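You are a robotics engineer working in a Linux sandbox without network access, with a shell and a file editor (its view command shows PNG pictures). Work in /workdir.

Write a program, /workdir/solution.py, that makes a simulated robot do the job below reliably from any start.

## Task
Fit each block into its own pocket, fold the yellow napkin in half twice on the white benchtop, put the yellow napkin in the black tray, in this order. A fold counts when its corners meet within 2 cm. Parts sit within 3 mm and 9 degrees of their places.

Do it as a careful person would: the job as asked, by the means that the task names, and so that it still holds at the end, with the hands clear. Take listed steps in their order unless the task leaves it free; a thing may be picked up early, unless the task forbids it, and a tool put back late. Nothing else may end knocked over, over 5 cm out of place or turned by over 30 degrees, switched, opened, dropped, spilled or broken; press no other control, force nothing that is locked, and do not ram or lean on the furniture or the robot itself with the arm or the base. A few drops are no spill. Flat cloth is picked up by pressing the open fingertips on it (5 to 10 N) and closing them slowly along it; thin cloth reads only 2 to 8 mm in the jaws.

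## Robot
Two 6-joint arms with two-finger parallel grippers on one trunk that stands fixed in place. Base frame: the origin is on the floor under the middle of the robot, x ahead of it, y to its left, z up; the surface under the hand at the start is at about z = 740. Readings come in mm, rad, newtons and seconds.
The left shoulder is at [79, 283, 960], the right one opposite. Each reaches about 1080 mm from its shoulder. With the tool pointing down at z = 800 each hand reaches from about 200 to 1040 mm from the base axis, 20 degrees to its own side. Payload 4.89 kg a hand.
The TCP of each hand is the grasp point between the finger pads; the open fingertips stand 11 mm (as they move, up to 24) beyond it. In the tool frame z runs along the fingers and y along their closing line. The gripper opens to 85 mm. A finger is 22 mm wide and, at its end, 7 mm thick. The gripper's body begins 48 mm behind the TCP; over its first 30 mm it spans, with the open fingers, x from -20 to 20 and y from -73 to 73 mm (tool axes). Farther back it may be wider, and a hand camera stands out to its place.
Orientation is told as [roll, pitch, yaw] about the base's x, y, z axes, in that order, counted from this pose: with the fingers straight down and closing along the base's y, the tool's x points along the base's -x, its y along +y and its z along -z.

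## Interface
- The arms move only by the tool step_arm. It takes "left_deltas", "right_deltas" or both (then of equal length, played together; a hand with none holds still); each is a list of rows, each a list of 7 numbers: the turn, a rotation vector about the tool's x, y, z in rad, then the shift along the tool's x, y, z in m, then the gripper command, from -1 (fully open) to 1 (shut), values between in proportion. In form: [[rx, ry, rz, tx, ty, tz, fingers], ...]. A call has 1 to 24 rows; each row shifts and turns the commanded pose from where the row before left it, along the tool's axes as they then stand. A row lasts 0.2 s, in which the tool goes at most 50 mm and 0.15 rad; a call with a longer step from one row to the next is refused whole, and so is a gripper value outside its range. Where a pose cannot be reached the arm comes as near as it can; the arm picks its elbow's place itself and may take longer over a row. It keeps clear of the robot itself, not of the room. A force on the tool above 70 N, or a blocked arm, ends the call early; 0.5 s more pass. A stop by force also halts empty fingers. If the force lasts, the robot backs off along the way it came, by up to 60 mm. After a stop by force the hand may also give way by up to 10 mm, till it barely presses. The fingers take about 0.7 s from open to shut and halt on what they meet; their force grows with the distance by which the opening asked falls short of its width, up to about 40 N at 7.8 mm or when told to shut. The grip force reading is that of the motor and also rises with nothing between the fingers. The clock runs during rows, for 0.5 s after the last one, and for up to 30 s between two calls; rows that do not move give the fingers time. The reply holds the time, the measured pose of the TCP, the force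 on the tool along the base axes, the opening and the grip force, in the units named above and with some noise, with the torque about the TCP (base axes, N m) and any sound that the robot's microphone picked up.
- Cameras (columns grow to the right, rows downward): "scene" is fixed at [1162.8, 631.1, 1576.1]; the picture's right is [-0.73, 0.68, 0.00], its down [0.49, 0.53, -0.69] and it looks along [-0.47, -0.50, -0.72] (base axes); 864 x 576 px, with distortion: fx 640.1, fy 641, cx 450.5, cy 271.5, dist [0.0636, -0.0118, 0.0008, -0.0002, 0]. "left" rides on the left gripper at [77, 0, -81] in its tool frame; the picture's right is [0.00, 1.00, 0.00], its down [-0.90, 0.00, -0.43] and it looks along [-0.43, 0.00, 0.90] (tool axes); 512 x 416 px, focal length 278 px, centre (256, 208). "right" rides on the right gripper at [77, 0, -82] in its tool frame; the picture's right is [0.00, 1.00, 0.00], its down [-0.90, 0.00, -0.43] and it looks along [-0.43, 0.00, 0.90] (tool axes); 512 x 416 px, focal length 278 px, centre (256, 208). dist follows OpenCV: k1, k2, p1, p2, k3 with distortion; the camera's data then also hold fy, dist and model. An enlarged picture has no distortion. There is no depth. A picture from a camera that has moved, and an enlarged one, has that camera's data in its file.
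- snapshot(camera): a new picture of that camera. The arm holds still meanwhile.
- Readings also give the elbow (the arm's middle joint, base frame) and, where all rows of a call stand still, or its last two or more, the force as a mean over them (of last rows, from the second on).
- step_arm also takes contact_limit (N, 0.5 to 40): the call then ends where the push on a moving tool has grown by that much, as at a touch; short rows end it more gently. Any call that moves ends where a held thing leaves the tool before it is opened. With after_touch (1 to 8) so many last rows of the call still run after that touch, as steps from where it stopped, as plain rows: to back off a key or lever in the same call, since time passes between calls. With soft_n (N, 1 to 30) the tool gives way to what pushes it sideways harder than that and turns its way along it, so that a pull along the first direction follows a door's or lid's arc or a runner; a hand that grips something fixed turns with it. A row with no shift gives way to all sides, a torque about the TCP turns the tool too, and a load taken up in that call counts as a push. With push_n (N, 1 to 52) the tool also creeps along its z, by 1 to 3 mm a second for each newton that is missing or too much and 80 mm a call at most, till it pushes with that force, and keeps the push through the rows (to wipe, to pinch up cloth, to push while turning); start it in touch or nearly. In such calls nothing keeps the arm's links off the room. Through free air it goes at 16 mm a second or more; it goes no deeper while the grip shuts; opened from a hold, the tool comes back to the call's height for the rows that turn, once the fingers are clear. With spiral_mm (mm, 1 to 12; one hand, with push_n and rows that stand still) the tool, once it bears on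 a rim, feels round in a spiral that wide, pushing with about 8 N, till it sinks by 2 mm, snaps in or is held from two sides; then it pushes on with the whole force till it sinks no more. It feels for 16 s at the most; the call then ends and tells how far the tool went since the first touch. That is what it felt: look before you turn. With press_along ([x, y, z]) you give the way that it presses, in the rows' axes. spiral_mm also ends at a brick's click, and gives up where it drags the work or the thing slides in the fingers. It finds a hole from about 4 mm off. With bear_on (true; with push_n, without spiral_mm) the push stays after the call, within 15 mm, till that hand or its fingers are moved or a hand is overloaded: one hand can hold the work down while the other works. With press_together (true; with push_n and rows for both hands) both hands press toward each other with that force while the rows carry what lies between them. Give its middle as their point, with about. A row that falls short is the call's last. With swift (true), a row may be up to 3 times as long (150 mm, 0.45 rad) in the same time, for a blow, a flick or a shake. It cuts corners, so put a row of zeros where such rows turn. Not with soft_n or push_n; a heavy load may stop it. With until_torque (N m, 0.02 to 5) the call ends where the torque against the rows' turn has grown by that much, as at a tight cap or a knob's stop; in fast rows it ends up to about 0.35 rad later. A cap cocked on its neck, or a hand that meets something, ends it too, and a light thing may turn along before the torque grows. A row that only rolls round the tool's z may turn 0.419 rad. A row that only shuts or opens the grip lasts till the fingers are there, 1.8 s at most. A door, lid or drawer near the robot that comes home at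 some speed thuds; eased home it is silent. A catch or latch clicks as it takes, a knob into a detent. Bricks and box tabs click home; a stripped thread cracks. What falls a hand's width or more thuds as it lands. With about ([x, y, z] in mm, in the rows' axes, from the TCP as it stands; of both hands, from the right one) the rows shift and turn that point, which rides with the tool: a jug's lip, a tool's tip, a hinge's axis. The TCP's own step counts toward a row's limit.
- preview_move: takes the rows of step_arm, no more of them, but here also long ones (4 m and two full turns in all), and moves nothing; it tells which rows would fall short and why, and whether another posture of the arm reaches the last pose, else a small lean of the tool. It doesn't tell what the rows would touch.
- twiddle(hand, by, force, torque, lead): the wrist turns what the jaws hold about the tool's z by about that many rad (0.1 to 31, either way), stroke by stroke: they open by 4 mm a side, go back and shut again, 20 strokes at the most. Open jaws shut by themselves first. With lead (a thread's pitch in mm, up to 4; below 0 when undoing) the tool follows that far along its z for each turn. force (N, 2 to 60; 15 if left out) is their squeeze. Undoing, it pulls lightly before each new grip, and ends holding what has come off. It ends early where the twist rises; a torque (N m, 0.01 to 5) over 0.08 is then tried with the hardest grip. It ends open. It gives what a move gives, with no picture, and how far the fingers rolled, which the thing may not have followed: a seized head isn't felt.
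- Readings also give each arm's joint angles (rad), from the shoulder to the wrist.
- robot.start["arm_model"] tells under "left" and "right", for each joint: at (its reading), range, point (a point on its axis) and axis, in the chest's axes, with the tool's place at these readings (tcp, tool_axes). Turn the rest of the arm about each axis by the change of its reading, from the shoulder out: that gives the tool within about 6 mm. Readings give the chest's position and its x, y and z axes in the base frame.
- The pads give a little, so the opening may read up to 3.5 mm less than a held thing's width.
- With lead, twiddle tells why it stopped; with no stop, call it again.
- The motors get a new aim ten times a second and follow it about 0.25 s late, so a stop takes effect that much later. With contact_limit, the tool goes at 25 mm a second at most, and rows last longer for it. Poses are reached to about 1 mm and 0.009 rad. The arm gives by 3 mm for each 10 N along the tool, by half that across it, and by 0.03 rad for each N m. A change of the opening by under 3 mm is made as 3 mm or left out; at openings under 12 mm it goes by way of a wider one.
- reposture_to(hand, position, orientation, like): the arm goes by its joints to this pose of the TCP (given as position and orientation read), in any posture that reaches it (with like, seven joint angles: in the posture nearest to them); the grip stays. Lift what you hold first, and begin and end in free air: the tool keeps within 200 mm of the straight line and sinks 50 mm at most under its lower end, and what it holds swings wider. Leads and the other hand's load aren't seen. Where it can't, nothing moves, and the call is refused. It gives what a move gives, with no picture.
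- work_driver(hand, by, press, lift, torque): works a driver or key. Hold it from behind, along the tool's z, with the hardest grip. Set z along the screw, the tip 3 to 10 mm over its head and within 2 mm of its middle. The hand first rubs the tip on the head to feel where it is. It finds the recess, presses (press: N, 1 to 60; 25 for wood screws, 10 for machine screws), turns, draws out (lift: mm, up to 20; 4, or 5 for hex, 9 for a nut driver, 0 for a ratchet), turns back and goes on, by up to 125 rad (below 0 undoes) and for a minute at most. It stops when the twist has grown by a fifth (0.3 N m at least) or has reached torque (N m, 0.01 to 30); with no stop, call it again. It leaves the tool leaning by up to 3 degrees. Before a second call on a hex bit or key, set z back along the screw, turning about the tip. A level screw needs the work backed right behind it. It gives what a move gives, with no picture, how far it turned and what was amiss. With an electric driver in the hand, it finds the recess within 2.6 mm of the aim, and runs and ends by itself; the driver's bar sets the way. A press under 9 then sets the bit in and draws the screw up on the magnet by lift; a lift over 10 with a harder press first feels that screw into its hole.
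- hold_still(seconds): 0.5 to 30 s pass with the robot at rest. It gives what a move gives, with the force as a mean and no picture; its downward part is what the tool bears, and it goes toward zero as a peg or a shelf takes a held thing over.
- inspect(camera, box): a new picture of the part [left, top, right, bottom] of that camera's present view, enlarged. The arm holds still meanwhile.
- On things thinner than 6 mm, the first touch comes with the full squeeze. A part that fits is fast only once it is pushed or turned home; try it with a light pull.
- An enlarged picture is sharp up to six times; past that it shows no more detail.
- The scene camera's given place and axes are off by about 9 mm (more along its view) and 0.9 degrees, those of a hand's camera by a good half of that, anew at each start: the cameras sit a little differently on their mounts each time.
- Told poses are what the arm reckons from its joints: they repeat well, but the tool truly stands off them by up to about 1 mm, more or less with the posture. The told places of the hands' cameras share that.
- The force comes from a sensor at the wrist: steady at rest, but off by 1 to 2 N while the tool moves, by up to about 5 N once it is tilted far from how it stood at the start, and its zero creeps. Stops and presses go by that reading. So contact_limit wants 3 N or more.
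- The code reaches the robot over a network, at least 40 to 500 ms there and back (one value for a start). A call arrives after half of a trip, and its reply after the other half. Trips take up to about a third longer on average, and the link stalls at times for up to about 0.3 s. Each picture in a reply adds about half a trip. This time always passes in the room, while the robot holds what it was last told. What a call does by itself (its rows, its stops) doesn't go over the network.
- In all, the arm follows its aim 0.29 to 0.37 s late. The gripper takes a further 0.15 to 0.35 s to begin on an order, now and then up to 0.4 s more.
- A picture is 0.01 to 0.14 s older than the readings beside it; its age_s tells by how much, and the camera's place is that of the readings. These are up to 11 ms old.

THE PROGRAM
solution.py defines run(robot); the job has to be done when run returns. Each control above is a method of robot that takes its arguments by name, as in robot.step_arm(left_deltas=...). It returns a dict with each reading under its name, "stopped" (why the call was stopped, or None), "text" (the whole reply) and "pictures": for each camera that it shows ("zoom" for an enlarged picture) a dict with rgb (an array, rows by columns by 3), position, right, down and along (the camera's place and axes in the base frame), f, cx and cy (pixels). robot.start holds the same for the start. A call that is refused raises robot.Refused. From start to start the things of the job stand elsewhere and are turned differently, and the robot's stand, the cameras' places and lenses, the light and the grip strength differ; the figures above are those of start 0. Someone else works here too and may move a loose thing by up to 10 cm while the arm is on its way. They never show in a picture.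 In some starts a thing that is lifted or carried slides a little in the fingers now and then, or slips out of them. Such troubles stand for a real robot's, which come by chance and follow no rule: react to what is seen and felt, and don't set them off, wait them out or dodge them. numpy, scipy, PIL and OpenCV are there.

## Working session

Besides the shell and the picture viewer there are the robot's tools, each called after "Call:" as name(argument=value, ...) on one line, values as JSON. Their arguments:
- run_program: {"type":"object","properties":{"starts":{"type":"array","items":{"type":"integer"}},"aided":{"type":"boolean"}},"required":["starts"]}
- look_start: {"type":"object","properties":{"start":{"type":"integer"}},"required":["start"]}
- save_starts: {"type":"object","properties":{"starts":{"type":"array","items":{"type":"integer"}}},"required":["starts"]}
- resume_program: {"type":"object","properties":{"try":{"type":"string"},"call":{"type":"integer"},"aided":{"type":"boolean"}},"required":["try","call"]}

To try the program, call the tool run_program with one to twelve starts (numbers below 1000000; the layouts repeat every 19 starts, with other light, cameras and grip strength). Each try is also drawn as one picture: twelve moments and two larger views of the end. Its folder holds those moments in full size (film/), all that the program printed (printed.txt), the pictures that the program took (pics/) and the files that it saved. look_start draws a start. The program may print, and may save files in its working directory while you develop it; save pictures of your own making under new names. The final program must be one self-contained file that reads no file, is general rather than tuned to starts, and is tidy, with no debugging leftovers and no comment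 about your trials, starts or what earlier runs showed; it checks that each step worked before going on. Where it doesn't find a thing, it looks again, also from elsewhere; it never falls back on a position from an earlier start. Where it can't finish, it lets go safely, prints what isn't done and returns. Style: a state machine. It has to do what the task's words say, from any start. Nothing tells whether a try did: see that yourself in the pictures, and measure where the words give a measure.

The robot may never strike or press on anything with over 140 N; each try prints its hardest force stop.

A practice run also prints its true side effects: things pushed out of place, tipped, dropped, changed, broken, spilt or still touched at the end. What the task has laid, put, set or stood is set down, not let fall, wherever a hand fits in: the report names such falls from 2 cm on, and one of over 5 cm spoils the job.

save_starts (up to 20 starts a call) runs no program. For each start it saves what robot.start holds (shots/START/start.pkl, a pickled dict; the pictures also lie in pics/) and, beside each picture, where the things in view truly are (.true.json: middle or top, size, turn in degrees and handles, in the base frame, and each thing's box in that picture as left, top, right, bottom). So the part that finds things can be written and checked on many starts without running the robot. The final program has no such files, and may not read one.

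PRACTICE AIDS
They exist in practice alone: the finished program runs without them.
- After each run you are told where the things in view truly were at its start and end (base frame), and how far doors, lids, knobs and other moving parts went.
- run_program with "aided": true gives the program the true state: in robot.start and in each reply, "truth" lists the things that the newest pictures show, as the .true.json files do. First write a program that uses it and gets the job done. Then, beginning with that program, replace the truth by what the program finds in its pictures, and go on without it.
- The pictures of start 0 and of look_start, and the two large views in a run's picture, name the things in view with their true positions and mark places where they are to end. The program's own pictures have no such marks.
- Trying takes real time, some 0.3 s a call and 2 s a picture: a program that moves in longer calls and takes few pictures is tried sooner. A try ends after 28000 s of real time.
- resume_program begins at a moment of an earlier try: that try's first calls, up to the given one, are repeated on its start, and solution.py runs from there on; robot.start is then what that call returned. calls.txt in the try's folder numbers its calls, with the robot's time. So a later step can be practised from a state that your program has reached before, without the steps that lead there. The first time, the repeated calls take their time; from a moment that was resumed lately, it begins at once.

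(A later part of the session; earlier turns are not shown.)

```bash
cd /workdir; mkdir -p src; cat > src/p1_core.py <<'EOF'
"""Fit nine blocks into their pockets, fold the napkin twice and lay it in the tray.

Lengths are in mm, angles in rad, and places in the robot's base frame.
"""
from collections import namedtuple
from enum import Enum, auto

import cv2
import numpy as np
from scipy import ndimage
from scipy.optimize import least_squares
from scipy.spatial.transform import Rotation

# ---------------------------------------------------------------- geometry

UP = np.array([0.0, 0.0, 1.0])
FINGERS_DOWN = np.diag([-1.0, 1.0, -1.0])
BENCH_Z = 740.0


class Trouble(Exception):
    """A step did not work out; the text says what was seen or felt."""


def wrap(angle):
    return (angle + np.pi) % (2 * np.pi) - np.pi


def length(v):
    return np.linalg.norm(v, axis=-1)


def unit(v):
    v = np.asarray(v, float)
    return v / np.maximum(length(v), 1e-9)[..., None]


def heading(v):
    return float(np.arctan2(v[1], v[0]))


def towards(angle):
    return np.array([np.cos(angle), np.sin(angle)])


def left_of(v):
    return np.stack([-v[..., 1], v[..., 0]], -1)


def at_height(xy, z):
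    xy = np.asarray(xy, float)[..., :2]
    return np.concatenate([xy, np.full(xy.shape[:-1] + (1,), float(z))], -1)


def turn(yaw=0.0, pitch=0.0, roll=0.0):
    cy, sy, cp, sp, cr, sr = (f(a) for a in (yaw, pitch, roll) for f in (np.cos, np.sin))
    return np.array([[cy * cp, cy * sp * sr - sy * cr, cy * sp * cr + sy * sr],
                     [sy * cp, sy * sp * sr + cy * cr, sy * sp * cr - cy * sr],
                     [-sp, cp * sr, cp * cr]])


def spin(rotvec):
    return cv2.Rodrigues(np.asarray(rotvec, float))[0]


def rotvec_of(axes):
    return Rotation.from_matrix(axes).as_rotvec()


class Frame:
    """A rigid placement: origin p and axes R (as columns)."""

    def __init__(self, p, R=None):
        self.p = np.array(p, float)
        self.R = np.eye(3) if R is None else np.array(R, float)

    def __matmul__(self, other):
        return Frame(self.p + self.R @ other.p, self.R @ other.R)

    def inverse(self):
        return Frame(-self.R.T @ self.p, self.R.T)

    def carry(self, points):
        return np.asarray(points, float) @ self.R.T + self.p

    def local(self, points):
        return (np.asarray(points, float) - self.p) @ self.R

    def shifted(self, by):
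        return Frame(self.p + by, self.R)

    def raised(self, by):
        return self.shifted(by * UP)

    def backed(self, by):
        return self.shifted(-by * self.R[:, 2])

    @property
    def yaw(self):
        return heading(self.R[:, 0])

    @property
    def lean(self):
        return float(np.arccos(np.clip(abs(self.R[2, 2]), 0, 1)))


def tool_pose(p, yaw=0.0, pitch=0.0, roll=0.0):
    return Frame(p, turn(yaw, pitch, roll) @ FINGERS_DOWN)


def tool_angles(pose):
    m = pose.R @ FINGERS_DOWN
    return np.array([np.arctan2(m[1, 0], m[0, 0]), -np.arcsin(np.clip(m[2, 0], -1, 1)),
                     np.arctan2(m[2, 1], m[2, 2])])


def outside_by(polygon, points):
    """Signed distance of points from a convex, anticlockwise polygon (a lower bound outside)."""
    normals = -left_of(unit(np.roll(polygon, -1, 0) - polygon))
    return (points @ normals.T - (polygon * normals).sum(1)).max(-1)


def hull_of(points):
    return cv2.convexHull(np.float32(points))[:, 0].astype(float)


# ---------------------------------------------------------------- cameras

class Picture:
    """An image with its camera; `fix` corrects the told camera place, in the camera's own axes."""

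    def __init__(self, data, fix=None):
        self.rgb = np.asarray(data["rgb"])
        axes = np.column_stack([data["right"], data["down"], data["along"]])
        u, _, vt = np.linalg.svd(axes)
        self.told = Frame(data["position"], u @ vt)
        self.camera = self.told if fix is None else self.told @ fix
        self.f = np.array([data["f"], data.get("fy", data["f"])], float)
        self.centre = np.array([data["cx"], data["cy"]], float) - 0.5
        self.size = np.array(self.rgb.shape[1::-1])
        if np.any(data.get("dist", 0)):
            matrix = np.array([[self.f[0], 0, self.centre[0]], [0, self.f[1], self.centre[1]], [0, 0, 1]])
            self.rgb = cv2.undistort(self.rgb, matrix, np.asarray(data["dist"], float))
        self.hand = np.zeros(self.rgb.shape[:2], bool)
        self.tool = None

    def pixels(self, points, camera=None):
        q = (camera or self.camera).local(points)
        return self.centre + self.f * q[..., :2] / np.maximum(q[..., 2:], 1.0)

    def rays(self, pixels):
        q = (np.asarray(pixels, float) - self.centre) / self.f
        return unit(at_height(q, 1.0) @ self.camera.R.T)

    def on_level(self, pixels, z):
        d = self.rays(pixels)
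        return self.camera.p + d * (z - self.camera.p[2]) / np.minimum(d[..., 2:], -1e-3)

    def scale_at(self, point):
        """Pixels to the mm at a point."""
        return self.f[0] / max(self.camera.local(point)[2], 1.0)

    def shows(self, pixels, margin=2):
        inside = ((pixels >= margin) & (pixels <= self.size - 1 - margin)).all(-1)
        ij = np.clip(np.round(pixels), 0, self.size - 1).astype(int)
        return inside & ~self.hand[ij[..., 1], ij[..., 0]]

    def outline_mask(self, points):
        mask = np.zeros(self.rgb.shape[:2], np.uint8)
        hull = hull_of(np.clip(self.pixels(points), -4000, 4000))
        cv2.fillConvexPoly(mask, np.int32(np.round(hull * 8)), 1, shift=3)
        return mask > 0


def sample(image, pixels):
    """Bilinear samples of an image at an array of (column, row) places."""
    pixels = np.float32(pixels)
    flat = pixels.reshape(-1, 2)
    grid = np.resize(flat, (len(flat) // 1000 + 1, 1000, 2))
    values = cv2.remap(image, grid, None, cv2.INTER_LINEAR, borderMode=cv2.BORDER_REPLICATE)
    return values.reshape((-1,) + image.shape[2:])[:len(flat)].reshape(pixels.shape[:-1] + image.shape[2:])


# ---------------------------------------------------------------- the robot

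FULL_OPENING = 85.0
ROW_TURN = 0.14
ROW_SHIFT = 46.0


def tip_reach(opening):
    """How far the fingertips stand beyond the TCP."""
    return 24.0 - 13.0 * (opening / FULL_OPENING) ** 2


def box_corners(x, y, z):
    return np.array([(a, b, c) for a in x for b in y for c in z], float)


def hand_boxes(opening):
    """Finger pads, finger links, body and camera as (x, y, z) ranges in the tool frame."""
    tip, pad = tip_reach(opening), opening / 2
    boxes = [((-38, 38), (-45, 45), (-150, -60)), ((-20, 20), (-66, 66), (-80, -42)),
             ((55, 105), (-24, 24), (-110, -62)), ((-70, -35), (-30, 30), (-140, -80))]
    for s in (-1, 1):
        boxes.append(((-11, 11), (s * pad, s * (pad + 8)), (tip - 38, tip)))
        boxes.append(((-14, 14), (s * pad, s * (pad + 28)), (-45, tip - 36)))
    return boxes


class Arm:
    """One arm: its reach, its readings and its camera's mount."""

    def __init__(self, name, start):
        model = start["arm_model"][name]
        points = np.array(model["point"], float)
        axes = np.array(model["axis"], float)
        tcp = np.array(model["tcp"], float)
        across = unit(axes[1])

        def in_plane(v):
            return float(length(v - (v @ across) * across))

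        self.name = name
        self.side = 1 if name == "left" else -1
        self.base = np.array(start["chest position"], float) + at_height(points[0], points[1][2])
        self.span = in_plane(points[3] - points[1]) + in_plane(points[4] - points[3])
        self.offset = abs(float((tcp - points[0]) @ across))
        self.wrist = abs(float((points[6] - points[5]) @ axes[5]))
        self.hand_length = abs(float((tcp - points[5]) @ axes[6]))
        self.twist_limit = float(model["range"][6][1])
        self.read(start)
        self.order = self.opening
        self.mount = self.pose.inverse() @ Picture(start["pictures"][name]).told
        self.fix = Frame([0, 0, 0])

    def read(self, reply):
        roll, pitch, yaw = reply[self.name + "_orientation"]
        self.pose = tool_pose(reply[self.name + "_position"], yaw, pitch, roll)
        self.opening = float(reply[self.name + "_gripper_width"])
        self.force = np.array(reply.get(self.name + "_mean force", reply[self.name + "_force"]), float)

    def posture(self, pose):
        """The arm plane's azimuth, the stretch from shoulder to wrist, the last joint's angle
        and the fingers' part across the arm plane."""
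        z = pose.R[:, 2]
        w = pose.p - self.hand_length * z - self.base
        azimuth = heading(w) + self.side * np.arcsin(min(1.0, self.offset / max(np.hypot(w[0], w[1]), 1.0)))
        c, s = np.cos(azimuth), np.sin(azimuth)
        u = unit([-z[2] * c, -z[2] * s, z[0] * c + z[1] * s])
        w = w - self.wrist * u
        twist = np.arctan2(u @ pose.R[:, 1], u @ pose.R[:, 0])
        return azimuth, np.hypot(w[0] * c + w[1] * s, w[2]), -wrap(np.pi - twist), z[1] * c - z[0] * s

    def slack(self, pose):
        """How much farther the arm could stretch; below zero where the pose is out of reach."""
        _, stretch, twist, across = self.posture(pose)
        if abs(twist) > self.twist_limit - 0.04 or abs(across) > 0.9 or stretch < 150:
            return -1000.0
        return self.span - stretch

    def reaches(self, *poses, margin=6.0):
        return all(self.slack(pose) >= margin for pose in poses)

    def angles(self, pose):
        """Yaw, pitch and roll, with the yaw counted so that the wrist never winds past its stop."""
        azimuth, _, twist, _ = self.posture(pose)
        angles = tool_angles(pose)
        angles[0] = azimuth + twist + wrap(angles[0] - azimuth - twist)
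        return angles

    def drawn_in(self, pose):
        """The pose, drawn toward the shoulder as far as it takes to reach it."""
        inward = at_height(unit((self.base - pose.p)[:2]), 0)
        for _ in range(60):
            excess = self.posture(pose)[1] - self.span + 5
            if excess <= 0:
                break
            pose = pose.shifted(inward * max(excess, 1.0))
        return pose

    def between(self, a, b, fractions):
        first, last = self.angles(a), self.angles(b)
        return [self.drawn_in(tool_pose(a.p + (b.p - a.p) * t, *(first + (last - first) * t)))
                for t in fractions]

    def rows_needed(self, a, b, step):
        return max(length(b.p - a.p) / step, length(self.angles(b) - self.angles(a)) / ROW_TURN)

    def row(self, a, b):
        step = a.inverse() @ b
        fingers = np.clip(1 - 2 * self.order / FULL_OPENING, -1, 1)
        return [float(v) for v in (*rotvec_of(step.R), *(step.p / 1000), fingers)]

    def still(self):
        return self.row(self.pose, self.pose)

    def hand_mask(self, picture):
        """Where this hand's own fingers show in its camera's picture."""
        mask = np.zeros(picture.rgb.shape[:2], bool)
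        for x, y, z in hand_boxes(self.opening)[4:]:
            grown = [(min(r) - 1.5, max(r) + 1.5) for r in (x, y, z)]
            mask |= picture.outline_mask(picture.tool.carry(box_corners(*grown)))
        for x, y, z in [((-20, 20), (-75, 75), (-70, -36))]:
            mask |= picture.outline_mask(picture.tool.carry(box_corners(x, y, z)))
        return mask


class Rig:
    """The robot's controls, in terms of poses and pictures."""

    def __init__(self, robot):
        self.robot = robot
        self.left, self.right = self.arms = [Arm(name, robot.start) for name in ("left", "right")]
        self.lens = {name: Picture(data) for name, data in robot.start["pictures"].items()}
        self.reply = robot.start

    def other(self, arm):
        return self.right if arm is self.left else self.left

    def call(self, control, **arguments):
        try:
            reply = getattr(self.robot, control)(**arguments)
        except self.robot.Refused as refusal:
            raise Trouble(f"{control} was refused: {refusal}") from None
        if "left_position" in reply:
            self.reply = reply
            for arm in self.arms:
                arm.read(reply)
        return reply

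    def play(self, rows, **options):
        """Play rows for one or both hands; gives the reason of a stop, or None."""
        for first in range(0, len(next(iter(rows.values()))), 24):
            part = {arm.name + "_deltas": own[first:first + 24] for arm, own in rows.items()}
            reply = self.call("step_arm", **part, **options)
            if reply["stopped"]:
                return reply["stopped"]
        return None

    def plan_rows(self, paths, step):
        """Rows through each hand's way points; the hands pass their way points together."""
        here = {arm: arm.pose for arm in paths}
        rows = {arm: [] for arm in paths}
        steps = np.broadcast_to(step, len(next(iter(paths.values()))))
        for goals, step in zip(zip(*paths.values()), steps):
            legs = dict(zip(paths, goals))
            count = max(1, int(np.ceil(max(a.rows_needed(here[a], g, step) for a, g in legs.items()))))
            for _ in range(30):
                fractions = np.arange(1, count + 1) / count
                poses = {a: [here[a]] + a.between(here[a], g, fractions) for a, g in legs.items()}
                new = {a: [a.row(p, q) for p, q in zip(own, own[1:])] for a, own in poses.items()}
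                every = np.vstack(list(new.values()))
                if length(every[:, :3]).max() < 0.149 and length(every[:, 3:6]).max() < 0.0495:
                    break
                count += 1 + count // 5
            for arm in paths:
                rows[arm] += new[arm]
                here[arm] = poses[arm][-1]
        return rows

    def move(self, paths, step=ROW_SHIFT, rest=0, **options):
        """Move through way points at `step` mm a row; gives the reason of a stop, or None."""
        rows = self.plan_rows(paths, step)
        return self.play({arm: own + [arm.still()] * rest for arm, own in rows.items()}, **options)

    def go(self, paths, step=ROW_SHIFT, rest=0):
        """A move through free air that has to arrive."""
        stop = self.move(paths, step, rest)
        for arm, path in paths.items():
            miss = length(arm.pose.p - arm.drawn_in(path[-1]).p)
            if stop or miss > 20:
                raise Trouble(f"the {arm.name} hand ended {miss:.0f} mm short ({stop or 'out of reach'})")

    def crossing(self, arm, goal, height):
        """Way points that rise to a safe height, cross over and come down on the goal."""
        return [arm.pose.raised(max(0.0, height - arm.pose.p[2])),
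                goal.raised(max(0.0, height - goal.p[2])), goal]

    def set_fingers(self, openings, rest=1):
        for arm, opening in openings.items():
            arm.order = opening
        self.play({arm: [arm.still()] * (1 + rest) for arm in openings})

    def view(self, arm, points=None):
        """A picture from a hand's camera, enlarged on some points if they are given."""
        if points is None:
            data = self.call("snapshot", camera=arm.name)["pictures"][arm.name]
        else:
            box = self.box_round(self.lens[arm.name], arm.pose @ arm.mount @ arm.fix, points)
            data = self.call("inspect", camera=arm.name, box=box)["pictures"]["zoom"]
        picture = Picture(data, arm.fix)
        picture.tool = picture.told @ arm.mount.inverse()
        picture.hand = arm.hand_mask(picture)
        return picture

    def overview(self, points=None):
        """A picture from the fixed camera, enlarged on some points if they are given."""
        if points is None:
            return Picture(self.call("snapshot", camera="scene")["pictures"]["scene"])
        box = self.box_round(self.lens["scene"], self.lens["scene"].camera, points)
        return Picture(self.call("inspect", camera="scene", box=box)["pictures"]["zoom"])

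    @staticmethod
    def box_round(lens, camera, points):
        pixels = np.clip(lens.pixels(points, camera), 0, lens.size)
        low, high = pixels.min(0), pixels.max(0)
        half = lens.size * np.clip(((high - low) / lens.size).max(), 1 / 6, 1) / 2
        middle = np.clip((low + high) / 2, half, lens.size - half)
        return [int(round(v)) for v in (*(middle - half), *(middle + half))]


EOF
cat > src/p2_parts.py <<'EOF'
# ---------------------------------------------------------------- the blocks and their board

BLOCK_HEIGHT = 42.0
BOARD_HALF = 84.0
BOARD_HEIGHT = 20.0
POCKET_PITCH = 56.0
POCKET_DEPTH = 12.0
POCKET_PLAY = 0.75


def ring(a, b, corners, phase=0.0):
    t = phase + np.arange(corners) * 2 * np.pi / corners
    return np.column_stack([a * np.cos(t), b * np.sin(t)])


def quad(bottom, top, half_height):
    return np.array([[bottom, -half_height], [top, half_height], [-top, half_height], [-bottom, -half_height]],
                    float)


def grown(polygon, by):
    normals = -left_of(unit(np.roll(polygon, -1, 0) - polygon))
    before = np.roll(normals, 1, 0)
    return polygon + by * (normals + before) / (1 + (normals * before).sum(1))[:, None]


def prism(polygon, low, high):
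    return np.vstack([at_height(polygon, low), at_height(polygon, high)])


class Shape:
    """A block: its section, its pocket's cell, how many ways it fits, and the closing lines (degrees)
    along which the jaws square it up (`firm`) or merely hold it (`loose`). Its frame is at mid-height."""

    def __init__(self, name, section, cell, ways, firm, loose=()):
        self.name, self.section, self.ways = name, section, ways
        self.cell = POCKET_PITCH * np.array(cell, float)
        self.lines = [(np.radians(a + flip), a in firm) for a in (*firm, *loose) for flip in (0, 180)]
        self.corners = prism(section, -BLOCK_HEIGHT / 2, BLOCK_HEIGHT / 2)
        self.rim = grown(section, POCKET_PLAY) + self.cell

    def seat(self, board, way=0):
        """The block's frame in its pocket; the board's frame is at the middle of its top."""
        return board @ Frame(at_height(self.cell, BLOCK_HEIGHT / 2 - POCKET_DEPTH),
                             turn(2 * np.pi * way / self.ways))


SHAPES = [
    Shape("oblong", quad(19, 19, 9), (0, 0), 2, (90,), (0,)),
    Shape("round", ring(16.5, 16.5, 16), (0, 1), 16, tuple(11.25 + 22.5 * k for k in range(8))),
    Shape("oval", ring(20, 12, 16), (0, -1), 2, (90,), (0,)),
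    Shape("half-round", ring(20, 20, 16)[:9] - (0, 9), (1, 0), 1, (90,), (0,)),
    Shape("triangular", ring(21, 21, 3, np.pi / 2), (-1, 0), 3, (30, 90, 150)),
    Shape("square", quad(14, 14, 14), (-1, 1), 4, (0, 90)),
    Shape("hexagonal", ring(18, 18, 6), (1, 1), 6, (30, 90, 150)),
    Shape("pentagonal", ring(18, 18, 5, np.pi / 2), (-1, -1), 5, (18, 54, 90, 126, 162)),
    Shape("trapezoid", quad(19, 9, 11), (1, -1), 1, (90,), (0,)),
]
BOARD_OUTLINE = quad(BOARD_HALF, BOARD_HALF, BOARD_HALF)
BOARD_CORNERS = prism(BOARD_OUTLINE, -BOARD_HEIGHT, 0)


EOF
cat > dev/t4.py <<'EOF'
import json,pickle
exec(open('src/p1_core.py').read()+open('src/p2_parts.py').read())
def load(i):
    T={}
    for c in ['left','right','scene']:
        for t in json.load(open(f'shots/{i}/pics/000_{c}.true.json'))['things']: T[t['name']]=t
    return pickle.load(open(f'shots/{i}/start.pkl','rb')),T
if __name__=='__main__':
  s,T=load(0)
  L=Arm('left',s); Rr=Arm('right',s)
  for a in (L,Rr): print(a.base,a.span,a.offset,a.wrist,a.hand_length,a.posture(a.pose),a.mount.p,a.mount.R.round(3).tolist())
  print(L.posture(tool_pose([846.6, 243.7, 951.1],-0.002,0.326,-0.002)),'j6 .044', Rr.posture(tool_pose([837.8, -173.2, 764.2],0.305)),'j6 -.162')
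  for i in range(19):
    s,T=load(i); b=T['block board']; B=Frame(at_height(b['centre'],760),turn(np.radians(b['yaw'])))
    out=[]
    for sh in SHAPES:
        t=T[sh.name+' block']; P=Frame(t['centre'],turn(np.radians(t['yaw'])))
        best=(999,''); bestp=(999,'')
        for ang,firm in sh.lines:
            for pit in (0,10,-10,20,-20,30,-25,38,45):
                G=tool_pose([0,0,11],ang-np.pi/2,np.radians(pit)).backed(12)
                c=abs(pit)+(0 if firm else 40)
                if c>=best[0]: continue
                pk=P@G
                for w in range(sh.ways):
                    pl=sh.seat(B,w)@G
                    if L.reaches(pl,pl.raised(45),margin=8):
                        nm=f'{pit}{"" if firm else "L"}'
                        if c<bestp[0]: bestp=(c,nm)
                        if L.reaches(pk,pk.backed(70),pk.raised(50),margin=8): best=(c,nm)
        out.append(f'{sh.name[:4]}:{best[1] or "--"}'+(f'({bestp[1]})' if bestp[0]<best[0] else ''))
    print(i,' '.join(out))
EOF
python3 dev/t4.py
```

```text
[ 60.1 420.  959.9] 816.9744745108045 133.89954472633073 100.03365000000002 242.04247999999998 (np.float64(0.13970537836410274), np.float64(519.6332967199648), np.float64(-0.13970537836410246), np.float64(0.0)) [ 77.   -0.7 -80.6] [[0.0, -0.902, -0.431], [1.0, 0.0, -0.001], [0.001, -0.431, 0.902]]
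[  60.1 -420.   959.9] 816.8957747256654 134.02400617709077 99.95875999999998 242.02681999999996 (np.float64(0.3567364755674538), np.float64(585.8578290589228), np.float64(-0.3567364755674536), np.float64(0.0)) [ 77.1   0.1 -82.4] [[0.001, -0.903, -0.43], [1.0, 0.001, -0.0], [0.001, -0.43, 0.903]]
(np.float64(-0.04847259532195372), np.float64(816.7567374254373), np.float64(0.04402957503147498), np.float64(-0.016875593335646023)) j6 .044 (np.float64(0.14228489661245677), np.float64(706.4005211507156), np.float64(0.16271510338754247), np.float64(0.0)) j6 -.162
0 oblo:0 roun:0 oval:0 half:0 tria:0 squa:10 hexa:0 pent:0 trap:0
1 oblo:0 roun:0 oval:0 half:0 tria:0 squa:0 hexa:0 pent:0 trap:0
2 oblo:0 roun:0 oval:0 half:0 tria:0 squa:0 hexa:0 pent:0 trap:0
3 oblo:0 roun:0 oval:0 half:0 tria:0 squa:0 hexa:0 pent:0 trap:0
4 oblo:0 roun:0 oval:0 half:-10 tria:0 squa:0 hexa:0 pent:0 trap:-10
5 oblo:0 roun:0 oval:0 half:0 tria:0 squa:0 hexa:0 pent:0 trap:0
6 oblo:0 roun:0 oval:0 half:0 tria:0 squa:0 hexa:0 pent:0 trap:0
7 oblo:0 roun:0 oval:0 half:0 tria:0 squa:0 hexa:0 pent:0 trap:0
8 oblo:0 roun:0 oval:0 half:0 tria:0 squa:0 hexa:0 pent:0 trap:0
9 oblo:0 roun:0 oval:0 half:0 tria:0 squa:0 hexa:0 pent:0 trap:0
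10 oblo:0 roun:0 oval:0 half:0 tria:0 squa:0 hexa:0 pent:0 trap:0
11 oblo:20 roun:20 oval:-20 half:--(30) tria:0 squa:10 hexa:30 pent:0 trap:--
12 oblo:0 roun:0 oval:0 half:0 tria:0 squa:0 hexa:0 pent:0 trap:-10
13 oblo:0 roun:0 oval:0 half:0 tria:0 squa:0 hexa:0 pent:0 trap:0
14 oblo:0 roun:10(0) oval:0 half:0 tria:0 squa:20(0) hexa:0 pent:0 trap:0
15 oblo:-25 roun:0 oval:30L half:45 tria:10 squa:0 hexa:10 pent:20 trap:38L
16 oblo:10 roun:20 oval:10 half:0 tria:-25 squa:38 hexa:10 pent:20 trap:0
17 oblo:0 roun:10 oval:0 half:0 tria:0 squa:10 hexa:10 pent:0 trap:0
18 oblo:0 roun:0 oval:0 half:0 tria:0 squa:0 hexa:0 pent:0 trap:0
```

```bash
cd /workdir
cat > dev/hooks.py <<'EOF'
# ---- dev hooks
import pickle as _pk, time as _time, os as _os
_LOG=open('log.txt','w'); _T0=_time.time(); _N=[0]; _TRUTH={}; _NOW=[0.0]
def log(*a):
    print('[%d %.0fs/%.0f]'%(_N[0],_NOW[0],_time.time()-_T0),*[np.round(x,2).tolist() if isinstance(x,(np.ndarray,float,np.floating)) else x for x in a],file=_LOG,flush=True)
def _note(r):
    for t in r.get('truth',[]) or []: _TRUTH[t['name']]=t
_call=Rig.call
def _logged(self,control,**kw):
    _N[0]+=1
    r=_call(self,control,**kw); _note(r); _NOW[0]=r.get('t') or _NOW[0]
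    if control not in('snapshot','inspect'):
        arms=[a for a in self.arms if a.name+'_deltas' in kw]
        extra=[l for l in r['text'].split('\n') if not l.startswith(('t:','left_','right_','chest','left joints','right joints'))]
        log(' ',control,max([len(v) for k,v in kw.items() if k.endswith('deltas')]+[0]),{k:v for k,v in kw.items() if not k.endswith('deltas')} or '',
            *['%s p%s a%s f%s w%.1f'%(a.name[0],a.pose.p.tolist(),tool_angles(a.pose).round(3).tolist(),a.force.round(1).tolist(),a.opening) for a in arms],*[e[:200] for e in extra])
    else:
        name=list(r['pictures'])[0]; d=dict(r['pictures'][name]); 
        d['rgb']=cv2.imencode('.png',d['rgb'])[1]
        _os.makedirs('k',exist_ok=True)
        _pk.dump(dict(data=d,camera=kw['camera'],truth=r.get('truth'),reply={k:v for k,v in self.reply.items() if k not in('pictures','text','truth')},
                      fix={a.name:(a.fix.p,a.fix.R) for a in self.arms},mount={a.name:(a.mount.p,a.mount.R) for a in self.arms},tag=_TAG[0]),open('k/%03d.pkl'%_N[0],'wb'))
        log('  pic',kw['camera'],_TAG[0])
    return r
_TAG=['']
Rig.call=_logged
_init=Rig.__init__
def _init2(self,robot):
    _init(self,robot); _note(robot.start); log('begin',_time.strftime('%H:%M:%S'))
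Rig.__init__=_init2
EOF
cat > src/p4_grips.py <<'EOF'
# ---------------------------------------------------------------- choosing a grip on a block

Grip = namedtuple("Grip", "hold width opening goal cost")
PITCHES = np.radians([0, 10, -10, 20, -20, 30, -26, 38, -31, 45])
HOVER = 5.0
LOOK_BACK = 80.0


def surface_points(section, low, high, spacing=5.0):
    """Points on the sides and the top of a prism."""
    edge = np.vstack([np.linspace(a, b, int(length(b - a) / spacing) + 1, endpoint=False)
                      for a, b in zip(section, np.roll(section, -1, 0))])
    middle = section.mean(0)
    rings = int(length(edge - middle).min() / (2 * spacing)) + 1
    top = [at_height(middle + (edge - middle) * k / rings, high) for k in range(rings)]
    return np.vstack(top + [at_height(edge, z) for z in np.linspace(low, high, 4)])


BLOCK_POINTS = {s: surface_points(s.section, -BLOCK_HEIGHT / 2, BLOCK_HEIGHT / 2) for s in SHAPES}
BOARD_POINTS = surface_points(BOARD_OUTLINE, -BOARD_HEIGHT, 0, 6.0)


def hand_room(pose, opening, points):
    """The least distance of the hand from the benchtop and from some points."""
    boxes = np.sort(np.array(hand_boxes(opening), float), axis=2)
    middle, half = boxes.mean(2), (boxes[..., 1] - boxes[..., 0]) / 2
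    room = (pose.carry(middle)[:, 2] - half @ np.abs(pose.R[2])).min() - BENCH_Z
    near = points[length(points - pose.p) < 190]
    if len(near):
        beyond = np.abs(pose.local(near)[:, None] - middle) - half
        room = min(room, (length(np.maximum(beyond, 0)) + np.minimum(beyond.max(2), 0)).min())
    return room


def upright_holds(shape):
    """Tool frames in a standing block's frame, each with the width held and a cost."""
    for line, firm in shape.lines:
        across = shape.section @ towards(line)
        along = shape.section @ left_of(towards(line))
        touching = along[(across > across.max() - 0.5) | (across < across.min() + 0.5)]
        middle = towards(line) * (across.max() + across.min()) / 2
        middle = middle + left_of(towards(line)) * (touching.max() + touching.min()) / 2
        width = float(np.ptp(across))
        for pitch in PITCHES:
            depth = 10.0 if abs(pitch) < 0.4 else 8.0
            pads = tool_pose(at_height(middle, BLOCK_HEIGHT / 2 - depth), line - np.pi / 2, pitch)
            yield pads.backed(tip_reach(width) - 10), width, np.degrees(abs(pitch)) + (0 if firm else 40)


def choose_grip(arm, holds, block, goals, around_block, around_goal):
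    """The cheapest hold with which the arm can take a block and set it at one of the goals."""
    best = None
    for hold, width, cost in sorted(holds, key=lambda entry: entry[2]):
        if best and cost >= best.cost:
            break
        pick = block @ hold
        if not arm.reaches(pick, pick.backed(LOOK_BACK), pick.raised(55)):
            continue
        rooms = {opening: min(hand_room(pick.backed(b), opening, around_block) for b in (0, 12, 25))
                 for opening in (width + 18, width + 12, width + 8)}
        opening = max(rooms, key=lambda o: min(rooms[o], 5) + 0.4 * o)
        if rooms[opening] < 0.5:
            continue
        for goal in goals:
            place = goal @ hold
            if not arm.reaches(place, place.raised(45)):
                continue
            swing = abs(arm.angles(place)[0] - arm.angles(pick)[0]) + abs(arm.angles(pick)[0] - arm.angles(arm.pose)[0])
            total = (cost + 3 * swing + 6 * max(0, 5 - rooms[opening]) + (width + 18 - opening)
                     + max(0, 30 - min(arm.slack(place), arm.slack(pick))) / 2
                     + 15 * max(0, max(abs(arm.posture(p)[2]) for p in (pick, place)) - 2.5))
            if best and total >= best.cost:
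                continue
            room = hand_room(place, width + 7, around_goal)
            total += 4 * max(0, 4 - room)
            if room >= 0.5 and not (best and total >= best.cost):
                best = Grip(hold, width, opening, goal, total)
    return best


EOF
cat > dev/e3.py <<'EOF'
def tframe(t,dz=0):
    return Frame(np.array(t['centre'])+[0,0,dz],turn(np.radians(t['yaw'])))
def run(robot):
    rig=Rig(robot); L,R=rig.arms
    rig.go({L:[tool_pose([560,150,1000])],R:[tool_pose([420,-250,900],np.pi/2,-0.7)]})
    rig.view(R)
    rig.view(R,L.pose.carry(box_corners((-90,120),(-70,70),(-170,30))))
    rig.go({R:[tool_pose([450,-430,1050])]})
    rig.overview()
    B=tframe(_TRUTH['block board'],10)
    for p in [(B.p[0]-200,B.p[1]+150,1100),(B.p[0]-200,B.p[1]-100,1100)]:
        rig.go({L:[tool_pose(p)]},rest=1); _TAG[0]='survey'; rig.view(L)
    for yaw,back in [(0,170),(1.5,170),(-1.5,170),(0,260)]:
        pose=tool_pose(B.p,yaw+L.posture(tool_pose(B.p))[0]).backed(back)
        rig.go({L:[pose]},rest=1); _TAG[0]='calib'; rig.view(L,B.carry(BOARD_CORNERS*1.15))
    done=[]
    for sh in SHAPES:
        rig.overview()
        P={s:tframe(_TRUTH[s.name+' block']) for s in SHAPES}; B=tframe(_TRUTH['block board'],10)
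        pts=np.vstack([B.carry(BOARD_POINTS)]+[P[s].carry(BLOCK_POINTS[s]) for s in SHAPES if s is not sh])
        g=choose_grip(L,list(upright_holds(sh)),P[sh],[sh.seat(B,w) for w in range(sh.ways)],pts,pts)
        if g is None: log('no grip',sh.name); continue
        log('GRIP',sh.name,g.width,g.opening,g.cost,tool_angles(g.hold))
        pick=P[sh]@g.hold; L.order=g.opening
        rig.go({L:rig.crossing(L,pick.backed(LOOK_BACK),850)},rest=1)
        _TAG[0]='look '+sh.name; rig.view(L,P[sh].carry(sh.corners*1.8))
        P[sh]=tframe(_TRUTH[sh.name+' block']); pick=P[sh]@g.hold
        rig.go({L:[pick.backed(25),pick]},step=(40,12),rest=1)
        rig.set_fingers({L:0})
        hold=P[sh].inverse()@L.pose
        rig.go({L:[L.pose.raised(55)]},step=25)
        _TAG[0]='held '+sh.name; rig.view(L,(L.pose@hold.inverse()).carry(sh.corners*1.4))
        place=g.goal@hold
        rig.go({L:rig.crossing(L,place.raised(POCKET_DEPTH+HOVER),L.pose.p[2])},rest=1)
        _TAG[0]='hover '+sh.name; rig.view(L,(L.pose@hold.inverse()).carry(sh.corners*1.4)); log(_TRUTH[sh.name+' block'],'goal',g.goal.p,np.degrees(g.goal.yaw))
        rig.view(L,B.carry(BOARD_CORNERS))
        stop=rig.move({L:[place.raised(-6)]},step=2.5,contact_limit=4)
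        left=L.pose.p[2]-place.p[2]; log('LEFT',left)
        if left>6:
            r=rig.call('step_arm',left_deltas=[L.still()]*3,push_n=10,spiral_mm=3,press_along=(-L.pose.R[2]).tolist())
            log('SPIRAL',L.pose.p-place.p)
        rig.set_fingers({L:g.width+7})
        rig.go({L:[L.pose.raised(60)]},step=25)
        _TAG[0]='after '+sh.name; rig.view(L,B.carry(BOARD_CORNERS)); log('END',_TRUTH[sh.name+' block'],_TRUTH['block board'])
    log('end',_time.strftime('%H:%M:%S'))
EOF
cat src/p1_core.py src/p2_parts.py src/p4_grips.py dev/hooks.py dev/e3.py > solution.py
```

```text
(no output)
```

Call:
run_program(starts=[0,4,5,11,15], aided=true)

```text
start 0: the program crashed; ended at 67 s after 50 calls; force stops 1, the hardest at 70 N; side effects: none; picture: runs/004_start0/film.png
truly, at the start (base frame, mm): block board middle [870.0, 206.0, 750.0], turned -166.0 degrees; square block middle [629.0, 130.0, 761.0], turned -89.0 degrees; round block middle [719.0, 278.0, 761.0], turned -158.0 degrees; hexagonal block middle [887.0, 413.0, 761.0], turned 33.0 degrees; triangular block middle [674.0, 456.0, 761.0], turned -155.0 degrees; oblong block middle [701.0, 374.0, 761.0], turned 34.0 degrees; half-round block middle [745.0, 428.0, 761.0], turned -150.0 degrees; pentagonal block middle [680.0, 546.0, 761.0], turned 10.0 degrees; oval block middle [622.0, 239.0, 761.0], turned -18.0 degrees; trapezoid block middle [799.0, 361.0, 761.0], turned -156.0 degrees; yellow napkin middle [798.0, -49.0, 760.0], its own corners [[791.0, 41.0, 741.0], [737.0, -65.0, 741.0], [842.0, -188.0, 741.0], [879.0, 5.0, 741.0]], 28% lying open; white benchtop top [925.0, 0.0, 740.0], turned -90.0 degrees; kit tray top [770.0, -335.0, 744.0], turned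 -90.0 degrees
truly, at the end (base frame, mm): block board middle [870.0, 207.0, 750.0], turned -166.0 degrees; square block middle [629.0, 130.0, 761.0], turned -89.0 degrees; round block middle [883.0, 153.0, 768.0], turned -166.0 degrees; hexagonal block middle [887.0, 413.0, 761.0], turned 33.0 degrees; triangular block middle [674.0, 456.0, 761.0], turned -155.0 degrees; oblong block middle [870.0, 206.0, 768.0], turned 14.0 degrees; half-round block middle [745.0, 428.0, 761.0], turned -150.0 degrees; pentagonal block middle [680.0, 546.0, 761.0], turned 10.0 degrees; oval block middle [695.0, 304.0, 761.0], turned -10.0 degrees; trapezoid block middle [799.0, 361.0, 761.0], turned -156.0 degrees; yellow napkin middle [798.0, -49.0, 760.0], its own corners [[791.0, 41.0, 741.0], [737.0, -65.0, 741.0], [842.0, -188.0, 741.0], [879.0, 5.0, 741.0]], 28% lying open; white benchtop top [925.0, 0.0, 740.0], turned -90.0 degrees; kit tray top [770.0, -335.0, 744.0], turned -90.0 degrees
Traceback (most recent call last):
  File "solution.py", line 612, in run
    rig.go({L:[pick.backed(25),pick]},step=(40,12),rest=1)
    ~~~~~~^^^^^^^^^^^^^^^^^^^^^^^^^^^^^^^^^^^^^^^^^^^^^^^^
  File "solution.py", line 373, in go
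    raise Trouble(f"the {arm.name} hand ended {miss:.0f} mm short ({stop or 'out of reach'})")
<run_path>.Trouble: the left hand ended 19 mm short (stopped in row 5 (left hand): the force on the tool passed its limit at 70 N (the readings are from after the stop); the commanded pose is now the measured one)

start 4: the program ran to its end; ended at 247 s after 146 calls; force stops 0; side effects: none; picture: runs/004_start4/film.png
truly, at the start (base frame, mm): block board middle [885.0, 152.0, 750.0], turned -3.0 degrees; square block middle [447.0, 497.0, 761.0], turned -104.0 degrees; round block middle [523.0, 419.0, 761.0], turned 0.0 degrees; hexagonal block middle [591.0, 267.0, 761.0], turned -29.0 degrees; triangular block middle [584.0, 531.0, 761.0], turned -5.0 degrees; oblong block middle [477.0, 290.0, 761.0], turned 12.0 degrees; half-round block middle [711.0, 532.0, 761.0], turned 24.0 degrees; pentagonal block middle [600.0, 349.0, 761.0], turned 58.0 degrees; oval block middle [708.0, 187.0, 761.0], turned 150.0 degrees; trapezoid block middle [558.0, 119.0, 761.0], turned 28.0 degrees; yellow napkin middle [646.0, -67.0, 763.0], its own corners [[631.0, 17.0, 741.0], [584.0, -82.0, 741.0], [711.0, -192.0, 741.0], [712.0, -4.0, 741.0]], 30% lying open; white benchtop top [775.0, 0.0, 740.0], turned -90.0 degrees; kit tray top [620.0, -335.0, 744.0], turned -90.0 degrees; black tray middle [620.0, -335.0, 755.0], turned -90.0 degrees
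truly, at the end (base frame, mm): block board middle [885.0, 155.0, 750.0], turned -4.0 degrees; square block middle [833.0, 214.0, 768.0], turned -94.0 degrees; round block middle [466.0, 381.0, 761.0], turned -1.0 degrees; hexagonal block middle [945.0, 207.0, 768.0], turned -4.0 degrees; triangular block middle [829.0, 163.0, 768.0], turned -3.0 degrees; oblong block middle [885.0, 155.0, 768.0], turned -4.0 degrees; half-round block middle [942.0, 152.0, 768.0], turned -4.0 degrees; pentagonal block middle [825.0, 103.0, 768.0], turned 68.0 degrees; oval block middle [881.0, 99.0, 768.0], turned 176.0 degrees; trapezoid block middle [937.0, 95.0, 768.0], turned -4.0 degrees; yellow napkin middle [646.0, -67.0, 763.0], its own corners [[631.0, 17.0, 741.0], [584.0, -82.0, 741.0], [711.0, -192.0, 741.0], [712.0, -4.0, 741.0]], 30% lying open; white benchtop top [775.0, 0.0, 740.0], turned -90.0 degrees; kit tray top [620.0, -335.0, 744.0], turned -90.0 degrees; black tray middle [620.0, -335.0, 755.0], turned -90.0 degrees

start 5: the program ran to its end; ended at 267 s after 147 calls; force stops 0; side effects: none; picture: runs/004_start5/film.png
truly, at the start (base frame, mm): block board middle [712.0, 170.0, 750.0], turned 179.0 degrees; square block middle [273.0, 109.0, 761.0], turned 13.0 degrees; round block middle [459.0, 83.0, 761.0], turned 120.0 degrees; hexagonal block middle [398.0, 334.0, 761.0], turned 124.0 degrees; triangular block middle [338.0, 54.0, 761.0], turned -58.0 degrees; oblong block middle [328.0, -7.0, 761.0], turned -22.0 degrees; half-round block middle [262.0, 196.0, 761.0], turned 167.0 degrees; pentagonal block middle [383.0, 488.0, 761.0], turned -90.0 degrees; oval block middle [334.0, 259.0, 761.0], turned 21.0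 degrees; trapezoid block middle [329.0, 120.0, 761.0], turned 78.0 degrees; yellow napkin middle [517.0, -167.0, 762.0], its own corners [[509.0, -72.0, 741.0], [464.0, -155.0, 741.0], [586.0, -299.0, 741.0], [590.0, -95.0, 742.0]], 28% lying open; white benchtop top [575.0, -100.0, 740.0], turned -90.0 degrees; kit tray top [420.0, -435.0, 744.0], turned -90.0 degrees
truly, at the end (base frame, mm): block board middle [709.0, 173.0, 750.0], turned 178.0 degrees; square block middle [764.0, 115.0, 768.0], turned -1.0 degrees; round block middle [492.0, 23.0, 761.0], turned 120.0 degrees; hexagonal block middle [652.0, 118.0, 768.0], turned 119.0 degrees; oblong block middle [709.0, 172.0, 768.0], turned -2.0 degrees; half-round block middle [654.0, 174.0, 768.0], turned 179.0 degrees; pentagonal block middle [768.0, 227.0, 768.0], turned -111.0 degrees; oval block middle [710.0, 229.0, 768.0], turned -3.0 degrees; trapezoid block middle [655.0, 231.0, 768.0], turned 178.0 degrees; yellow napkin middle [517.0, -167.0, 762.0], its own corners [[509.0, -72.0, 741.0], [464.0, -155.0, 741.0], [586.0, -299.0, 741.0], [590.0, -95.0, 742.0]], 28% lying open; white benchtop top [575.0, -100.0, 740.0], turned -90.0 degrees; kit tray top [420.0, -435.0, 744.0], turned -90.0 degrees; black tray middle [420.0, -435.0, 755.0], turned -90.0 degrees

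start 11: the program ran to its end; ended at 232 s after 133 calls; force stops 0; side effects: none; picture: runs/004_start11/film.png
truly, at the start (base frame, mm): block board middle [1011.0, 255.0, 750.0], turned -12.0 degrees; square block middle [775.0, 447.0, 761.0], turned -3.0 degrees; round block middle [647.0, 406.0, 761.0], turned 53.0 degrees; hexagonal block middle [851.0, 119.0, 761.0], turned 133.0 degrees; triangular block middle [704.0, 307.0, 761.0], turned 25.0 degrees; oblong block middle [728.0, 103.0, 761.0], turned 106.0 degrees; half-round block middle [887.0, 493.0, 761.0], turned -172.0 degrees; pentagonal block middle [953.0, 530.0, 761.0], turned 119.0 degrees; oval block middle [736.0, 213.0, 761.0], turned -4.0 degrees; trapezoid block middle [720.0, 558.0, 761.0], turned 100.0 degrees; yellow napkin middle [821.0, -66.0, 760.0], its own corners [[768.0, 3.0, 741.0], [772.0, -103.0, 741.0], [882.0, -180.0, 741.0], [850.0, 36.0, 741.0]], 26% lying open; white benchtop top [925.0, 0.0, 740.0], turned -90.0 degrees; kit tray top [770.0, -335.0, 744.0], turned -90.0 degrees; black tray middle [770.0, -335.0, 755.0], turned -90.0 degrees
truly, at the end (base frame, mm): block board middle [1009.0, 256.0, 750.0], turned -13.0 degrees; square block middle [966.0, 323.0, 768.0], turned -13.0 degrees; round block middle [1020.0, 311.0, 768.0], turned 54.0 degrees; hexagonal block middle [1076.0, 298.0, 768.0], turned 107.0 degrees; triangular block middle [956.0, 273.0, 768.0], turned -13.0 degrees; oblong block middle [1009.0, 256.0, 768.0], turned 167.0 degrees; half-round block middle [887.0, 493.0, 761.0], turned -172.0 degrees; pentagonal block middle [940.0, 213.0, 768.0], turned 131.0 degrees; oval block middle [996.0, 201.0, 768.0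], turned -13.0 degrees; trapezoid block middle [1051.0, 189.0, 768.0], turned -13.0 degrees; yellow napkin middle [821.0, -66.0, 760.0], its own corners [[768.0, 3.0, 741.0], [772.0, -103.0, 741.0], [882.0, -180.0, 741.0], [850.0, 36.0, 741.0]], 26% lying open; white benchtop top [925.0, 0.0, 740.0], turned -90.0 degrees; kit tray top [770.0, -335.0, 744.0], turned -90.0 degrees

start 15: the program ran to its end; ended at 244 s after 149 calls; force stops 0; side effects: none; picture: runs/004_start15/film.png
truly, at the start (base frame, mm): block board middle [955.0, 77.0, 750.0], turned 40.0 degrees; square block middle [925.0, 253.0, 761.0], turned 166.0 degrees; round block middle [708.0, 32.0, 761.0], turned -103.0 degrees; hexagonal block middle [652.0, -49.0, 761.0], turned -45.0 degrees; triangular block middle [817.0, 362.0, 761.0], turned 133.0 degrees; oblong block middle [677.0, 112.0, 761.0], turned -30.0 degrees; half-round block middle [810.0, 13.0, 761.0], turned -86.0 degrees; pentagonal block middle [741.0, 303.0, 761.0], turned 18.0 degrees; oval block middle [792.0, 108.0, 761.0], turned -159.0 degrees; trapezoid block middle [647.0, 395.0, 761.0], turned -75.0 degrees; yellow napkin middle [818.0, -199.0, 760.0], its own corners [[808.0, -108.0, 741.0], [742.0, -179.0, 741.0], [819.0, -292.0, 741.0], [905.0, -139.0, 741.0]], 27% lying open; white benchtop top [925.0, -150.0, 740.0], turned -90.0 degrees; kit tray top [770.0, -485.0, 744.0], turned -90.0 degrees; black tray middle [770.0, -485.0, 755.0], turned -90.0 degrees
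truly, at the end (base frame, mm): block board middle [953.0, 80.0, 750.0], turned 39.0 degrees; square block middle [875.0, 87.0, 768.0], turned 130.0 degrees; round block middle [918.0, 123.0, 768.0], turned -96.0 degrees; hexagonal block middle [658.0, 8.0, 761.0], turned -40.0 degrees; triangular block middle [909.0, 39.0, 768.0], turned 159.0 degrees; oblong block middle [954.0, 80.0, 768.0], turned 39.0 degrees; half-round block middle [996.0, 116.0, 768.0], turned 39.0 degrees; pentagonal block middle [945.0, 2.0, 768.0], turned 39.0 degrees; oval block middle [989.0, 37.0, 768.0], turned -141.0 degrees; trapezoid block middle [1044.0, 63.0, 771.0], turned 26.0 degrees; yellow napkin middle [818.0, -199.0, 760.0], its own corners [[808.0, -108.0, 741.0], [742.0, -179.0, 741.0], [819.0, -292.0, 741.0], [905.0, -139.0, 741.0]], 27% lying open; white benchtop top [925.0, -150.0, 740.0], turned -90.0 degrees; kit tray top [770.0, -485.0, 744.0], turned -90.0 degrees; black tray middle [770.0, -485.0, 755.0], turned -90.0 degrees
```

```bash
cd /workdir; for d in runs/004*; do echo $d; grep -h "begin\|\] end\|GRIP\|LEFT\|SPIRAL\|no grip" $d/log.txt | cut -d' ' -f3- | tr '\n' ';' | cut -c1-1300; echo; done
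```

```text
runs/004_start0
begin 12:55:17;GRIP oblong 18.0 36.0 3.12 [0.0, -0.0, 0.0];LEFT 11.9;SPIRAL [-0.0, 0.81, -0.8];GRIP round 32.37 50.37 0.6 [2.95, -0.0, 0.0];LEFT -1.0;GRIP oval 24.0 42.0 2.76 [0.0, -0.0, 0.0];

runs/004_start11
begin 12:55:17;GRIP oblong 18.0 36.0 27.02 [3.14, -0.35, 0.0];LEFT 2.1;GRIP round 32.37 50.37 20.59 [-0.98, -0.35, 0.0];LEFT -1.1;GRIP oval 24.0 42.0 20.59 [0.0, -0.35, 0.0];LEFT -1.3;no grip half-round;GRIP triangular 31.5 49.5 8.63 [-1.05, -0.0, 0.0];LEFT 12.2;SPIRAL [-0.02, 3.95, -1.2];GRIP square 28.0 46.0 14.11 [0.0, -0.17, 0.0];LEFT -1.0;GRIP hexagonal 31.18 49.18 43.65 [-2.09, -0.54, 0.0];LEFT 10.8;SPIRAL [-0.49, -0.09, -0.8];GRIP pentagonal 32.56 50.56 9.4 [-2.51, -0.0, 0.0];LEFT 11.2;SPIRAL [-3.53, 2.48, 0.0];GRIP trapezoid 22.0 40.0 46.75 [0.0, -0.54, 0.0];LEFT -0.7;end 13:00:22;

runs/004_start15
begin 12:55:20;GRIP oblong 18.0 36.0 38.54 [0.0, -0.45, 0.0];LEFT 10.4;SPIRAL [-0.14, -0.41, -1.3];GRIP round 32.37 50.37 8.73 [2.55, -0.0, 0.0];LEFT -1.0;GRIP oval 40.0 58.0 78.81 [-1.57, 0.52, 0.0];LEFT 10.1;SPIRAL [-1.4, 2.64, -1.1];GRIP half-round 20.0 38.0 62.44 [3.14, 0.66, 0.0];LEFT 10.6;SPIRAL [1.99, 1.79, -0.5];GRIP triangular 31.5 49.5 16.3 [3.14, -0.17, 0.0];LEFT -1.4;GRIP square 28.0 46.0 2.18 [3.14, -0.0, 0.0];LEFT -0.9;GRIP hexagonal 31.18 49.18 12.39 [0.0, -0.17, 0.0];LEFT -6.2;GRIP pentagonal 32.56 50.56 25.57 [-1.26, -0.35, 0.0];LEFT 11.1;SPIRAL [-0.65, -0.19, -0.7];GRIP trapezoid 38.0 56.0 102.45 [1.57, 0.79, 0.0];LEFT 12.4;SPIRAL [0.78, -0.18, 6.9];end 13:00:45;

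runs/004_start4
begin 12:55:18;GRIP oblong 18.0 36.0 1.89 [0.0, -0.0, 0.0];LEFT -0.5;GRIP round 32.37 50.37 0.58 [-0.2, -0.0, 0.0];LEFT -5.9;GRIP oval 24.0 42.0 2.23 [3.14, -0.0, 0.0];LEFT 10.3;SPIRAL [-0.65, 3.05, -0.7];GRIP half-round 20.0 38.0 12.89 [0.0, -0.17, 0.0];LEFT -0.6;GRIP triangular 31.5 49.5 0.11 [0.0, -0.0, 0.0];LEFT -0.7;GRIP square 28.0 46.0 1.05 [1.57, -0.0, 0.0];LEFT 12.3;SPIRAL [-1.55, 0.4, -0.8];GRIP hexagonal 31.18 49.18 10.84 [0.0, -0.0, 0.0];LEFT 2.5;GRIP pentagonal 32.56 50.56 1.06 [-1.26, -0.0, 0.0];LEFT 10.8;SPIRAL [-0.35, -0.07, -1.0];GRIP trapezoid 22.0 40.0 13.34 [0.0, -0.17, 0.0];LEFT -1.0;end 13:00:25;

runs/004_start5
begin 12:55:23;GRIP oblong 18.0 36.0 1.72 [0.0, -0.0, 0.0];LEFT -0.7;GRIP round 32.37 50.37 0.61 [-2.16, -0.0, 0.0];LEFT -6.1;GRIP oval 24.0 42.0 2.9 [0.0, -0.0, 0.0];LEFT -0.7;GRIP half-round 20.0 38.0 1.25 [3.14, -0.0, 0.0];LEFT 10.3;SPIRAL [0.45, 0.55, -1.0];GRIP triangular 31.5 49.5 0.32 [1.05, -0.0, 0.0];LEFT 12.0;SPIRAL [3.41, 1.77, -1.1];GRIP square 28.0 46.0 1.43 [0.0, -0.0, 0.0];LEFT 11.5;SPIRAL [-0.41, 0.68, -1.2];GRIP hexagonal 31.18 49.18 0.53 [-2.09, -0.0, 0.0];LEFT 10.4;SPIRAL [-2.74, 1.92, -1.0];GRIP pentagonal 32.56 50.56 1.98 [1.26, -0.0, 0.0];LEFT -0.8;GRIP trapezoid 22.0 40.0 8.58 [3.14, -0.0, 0.0];LEFT -0.8;end 13:01:06;
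```

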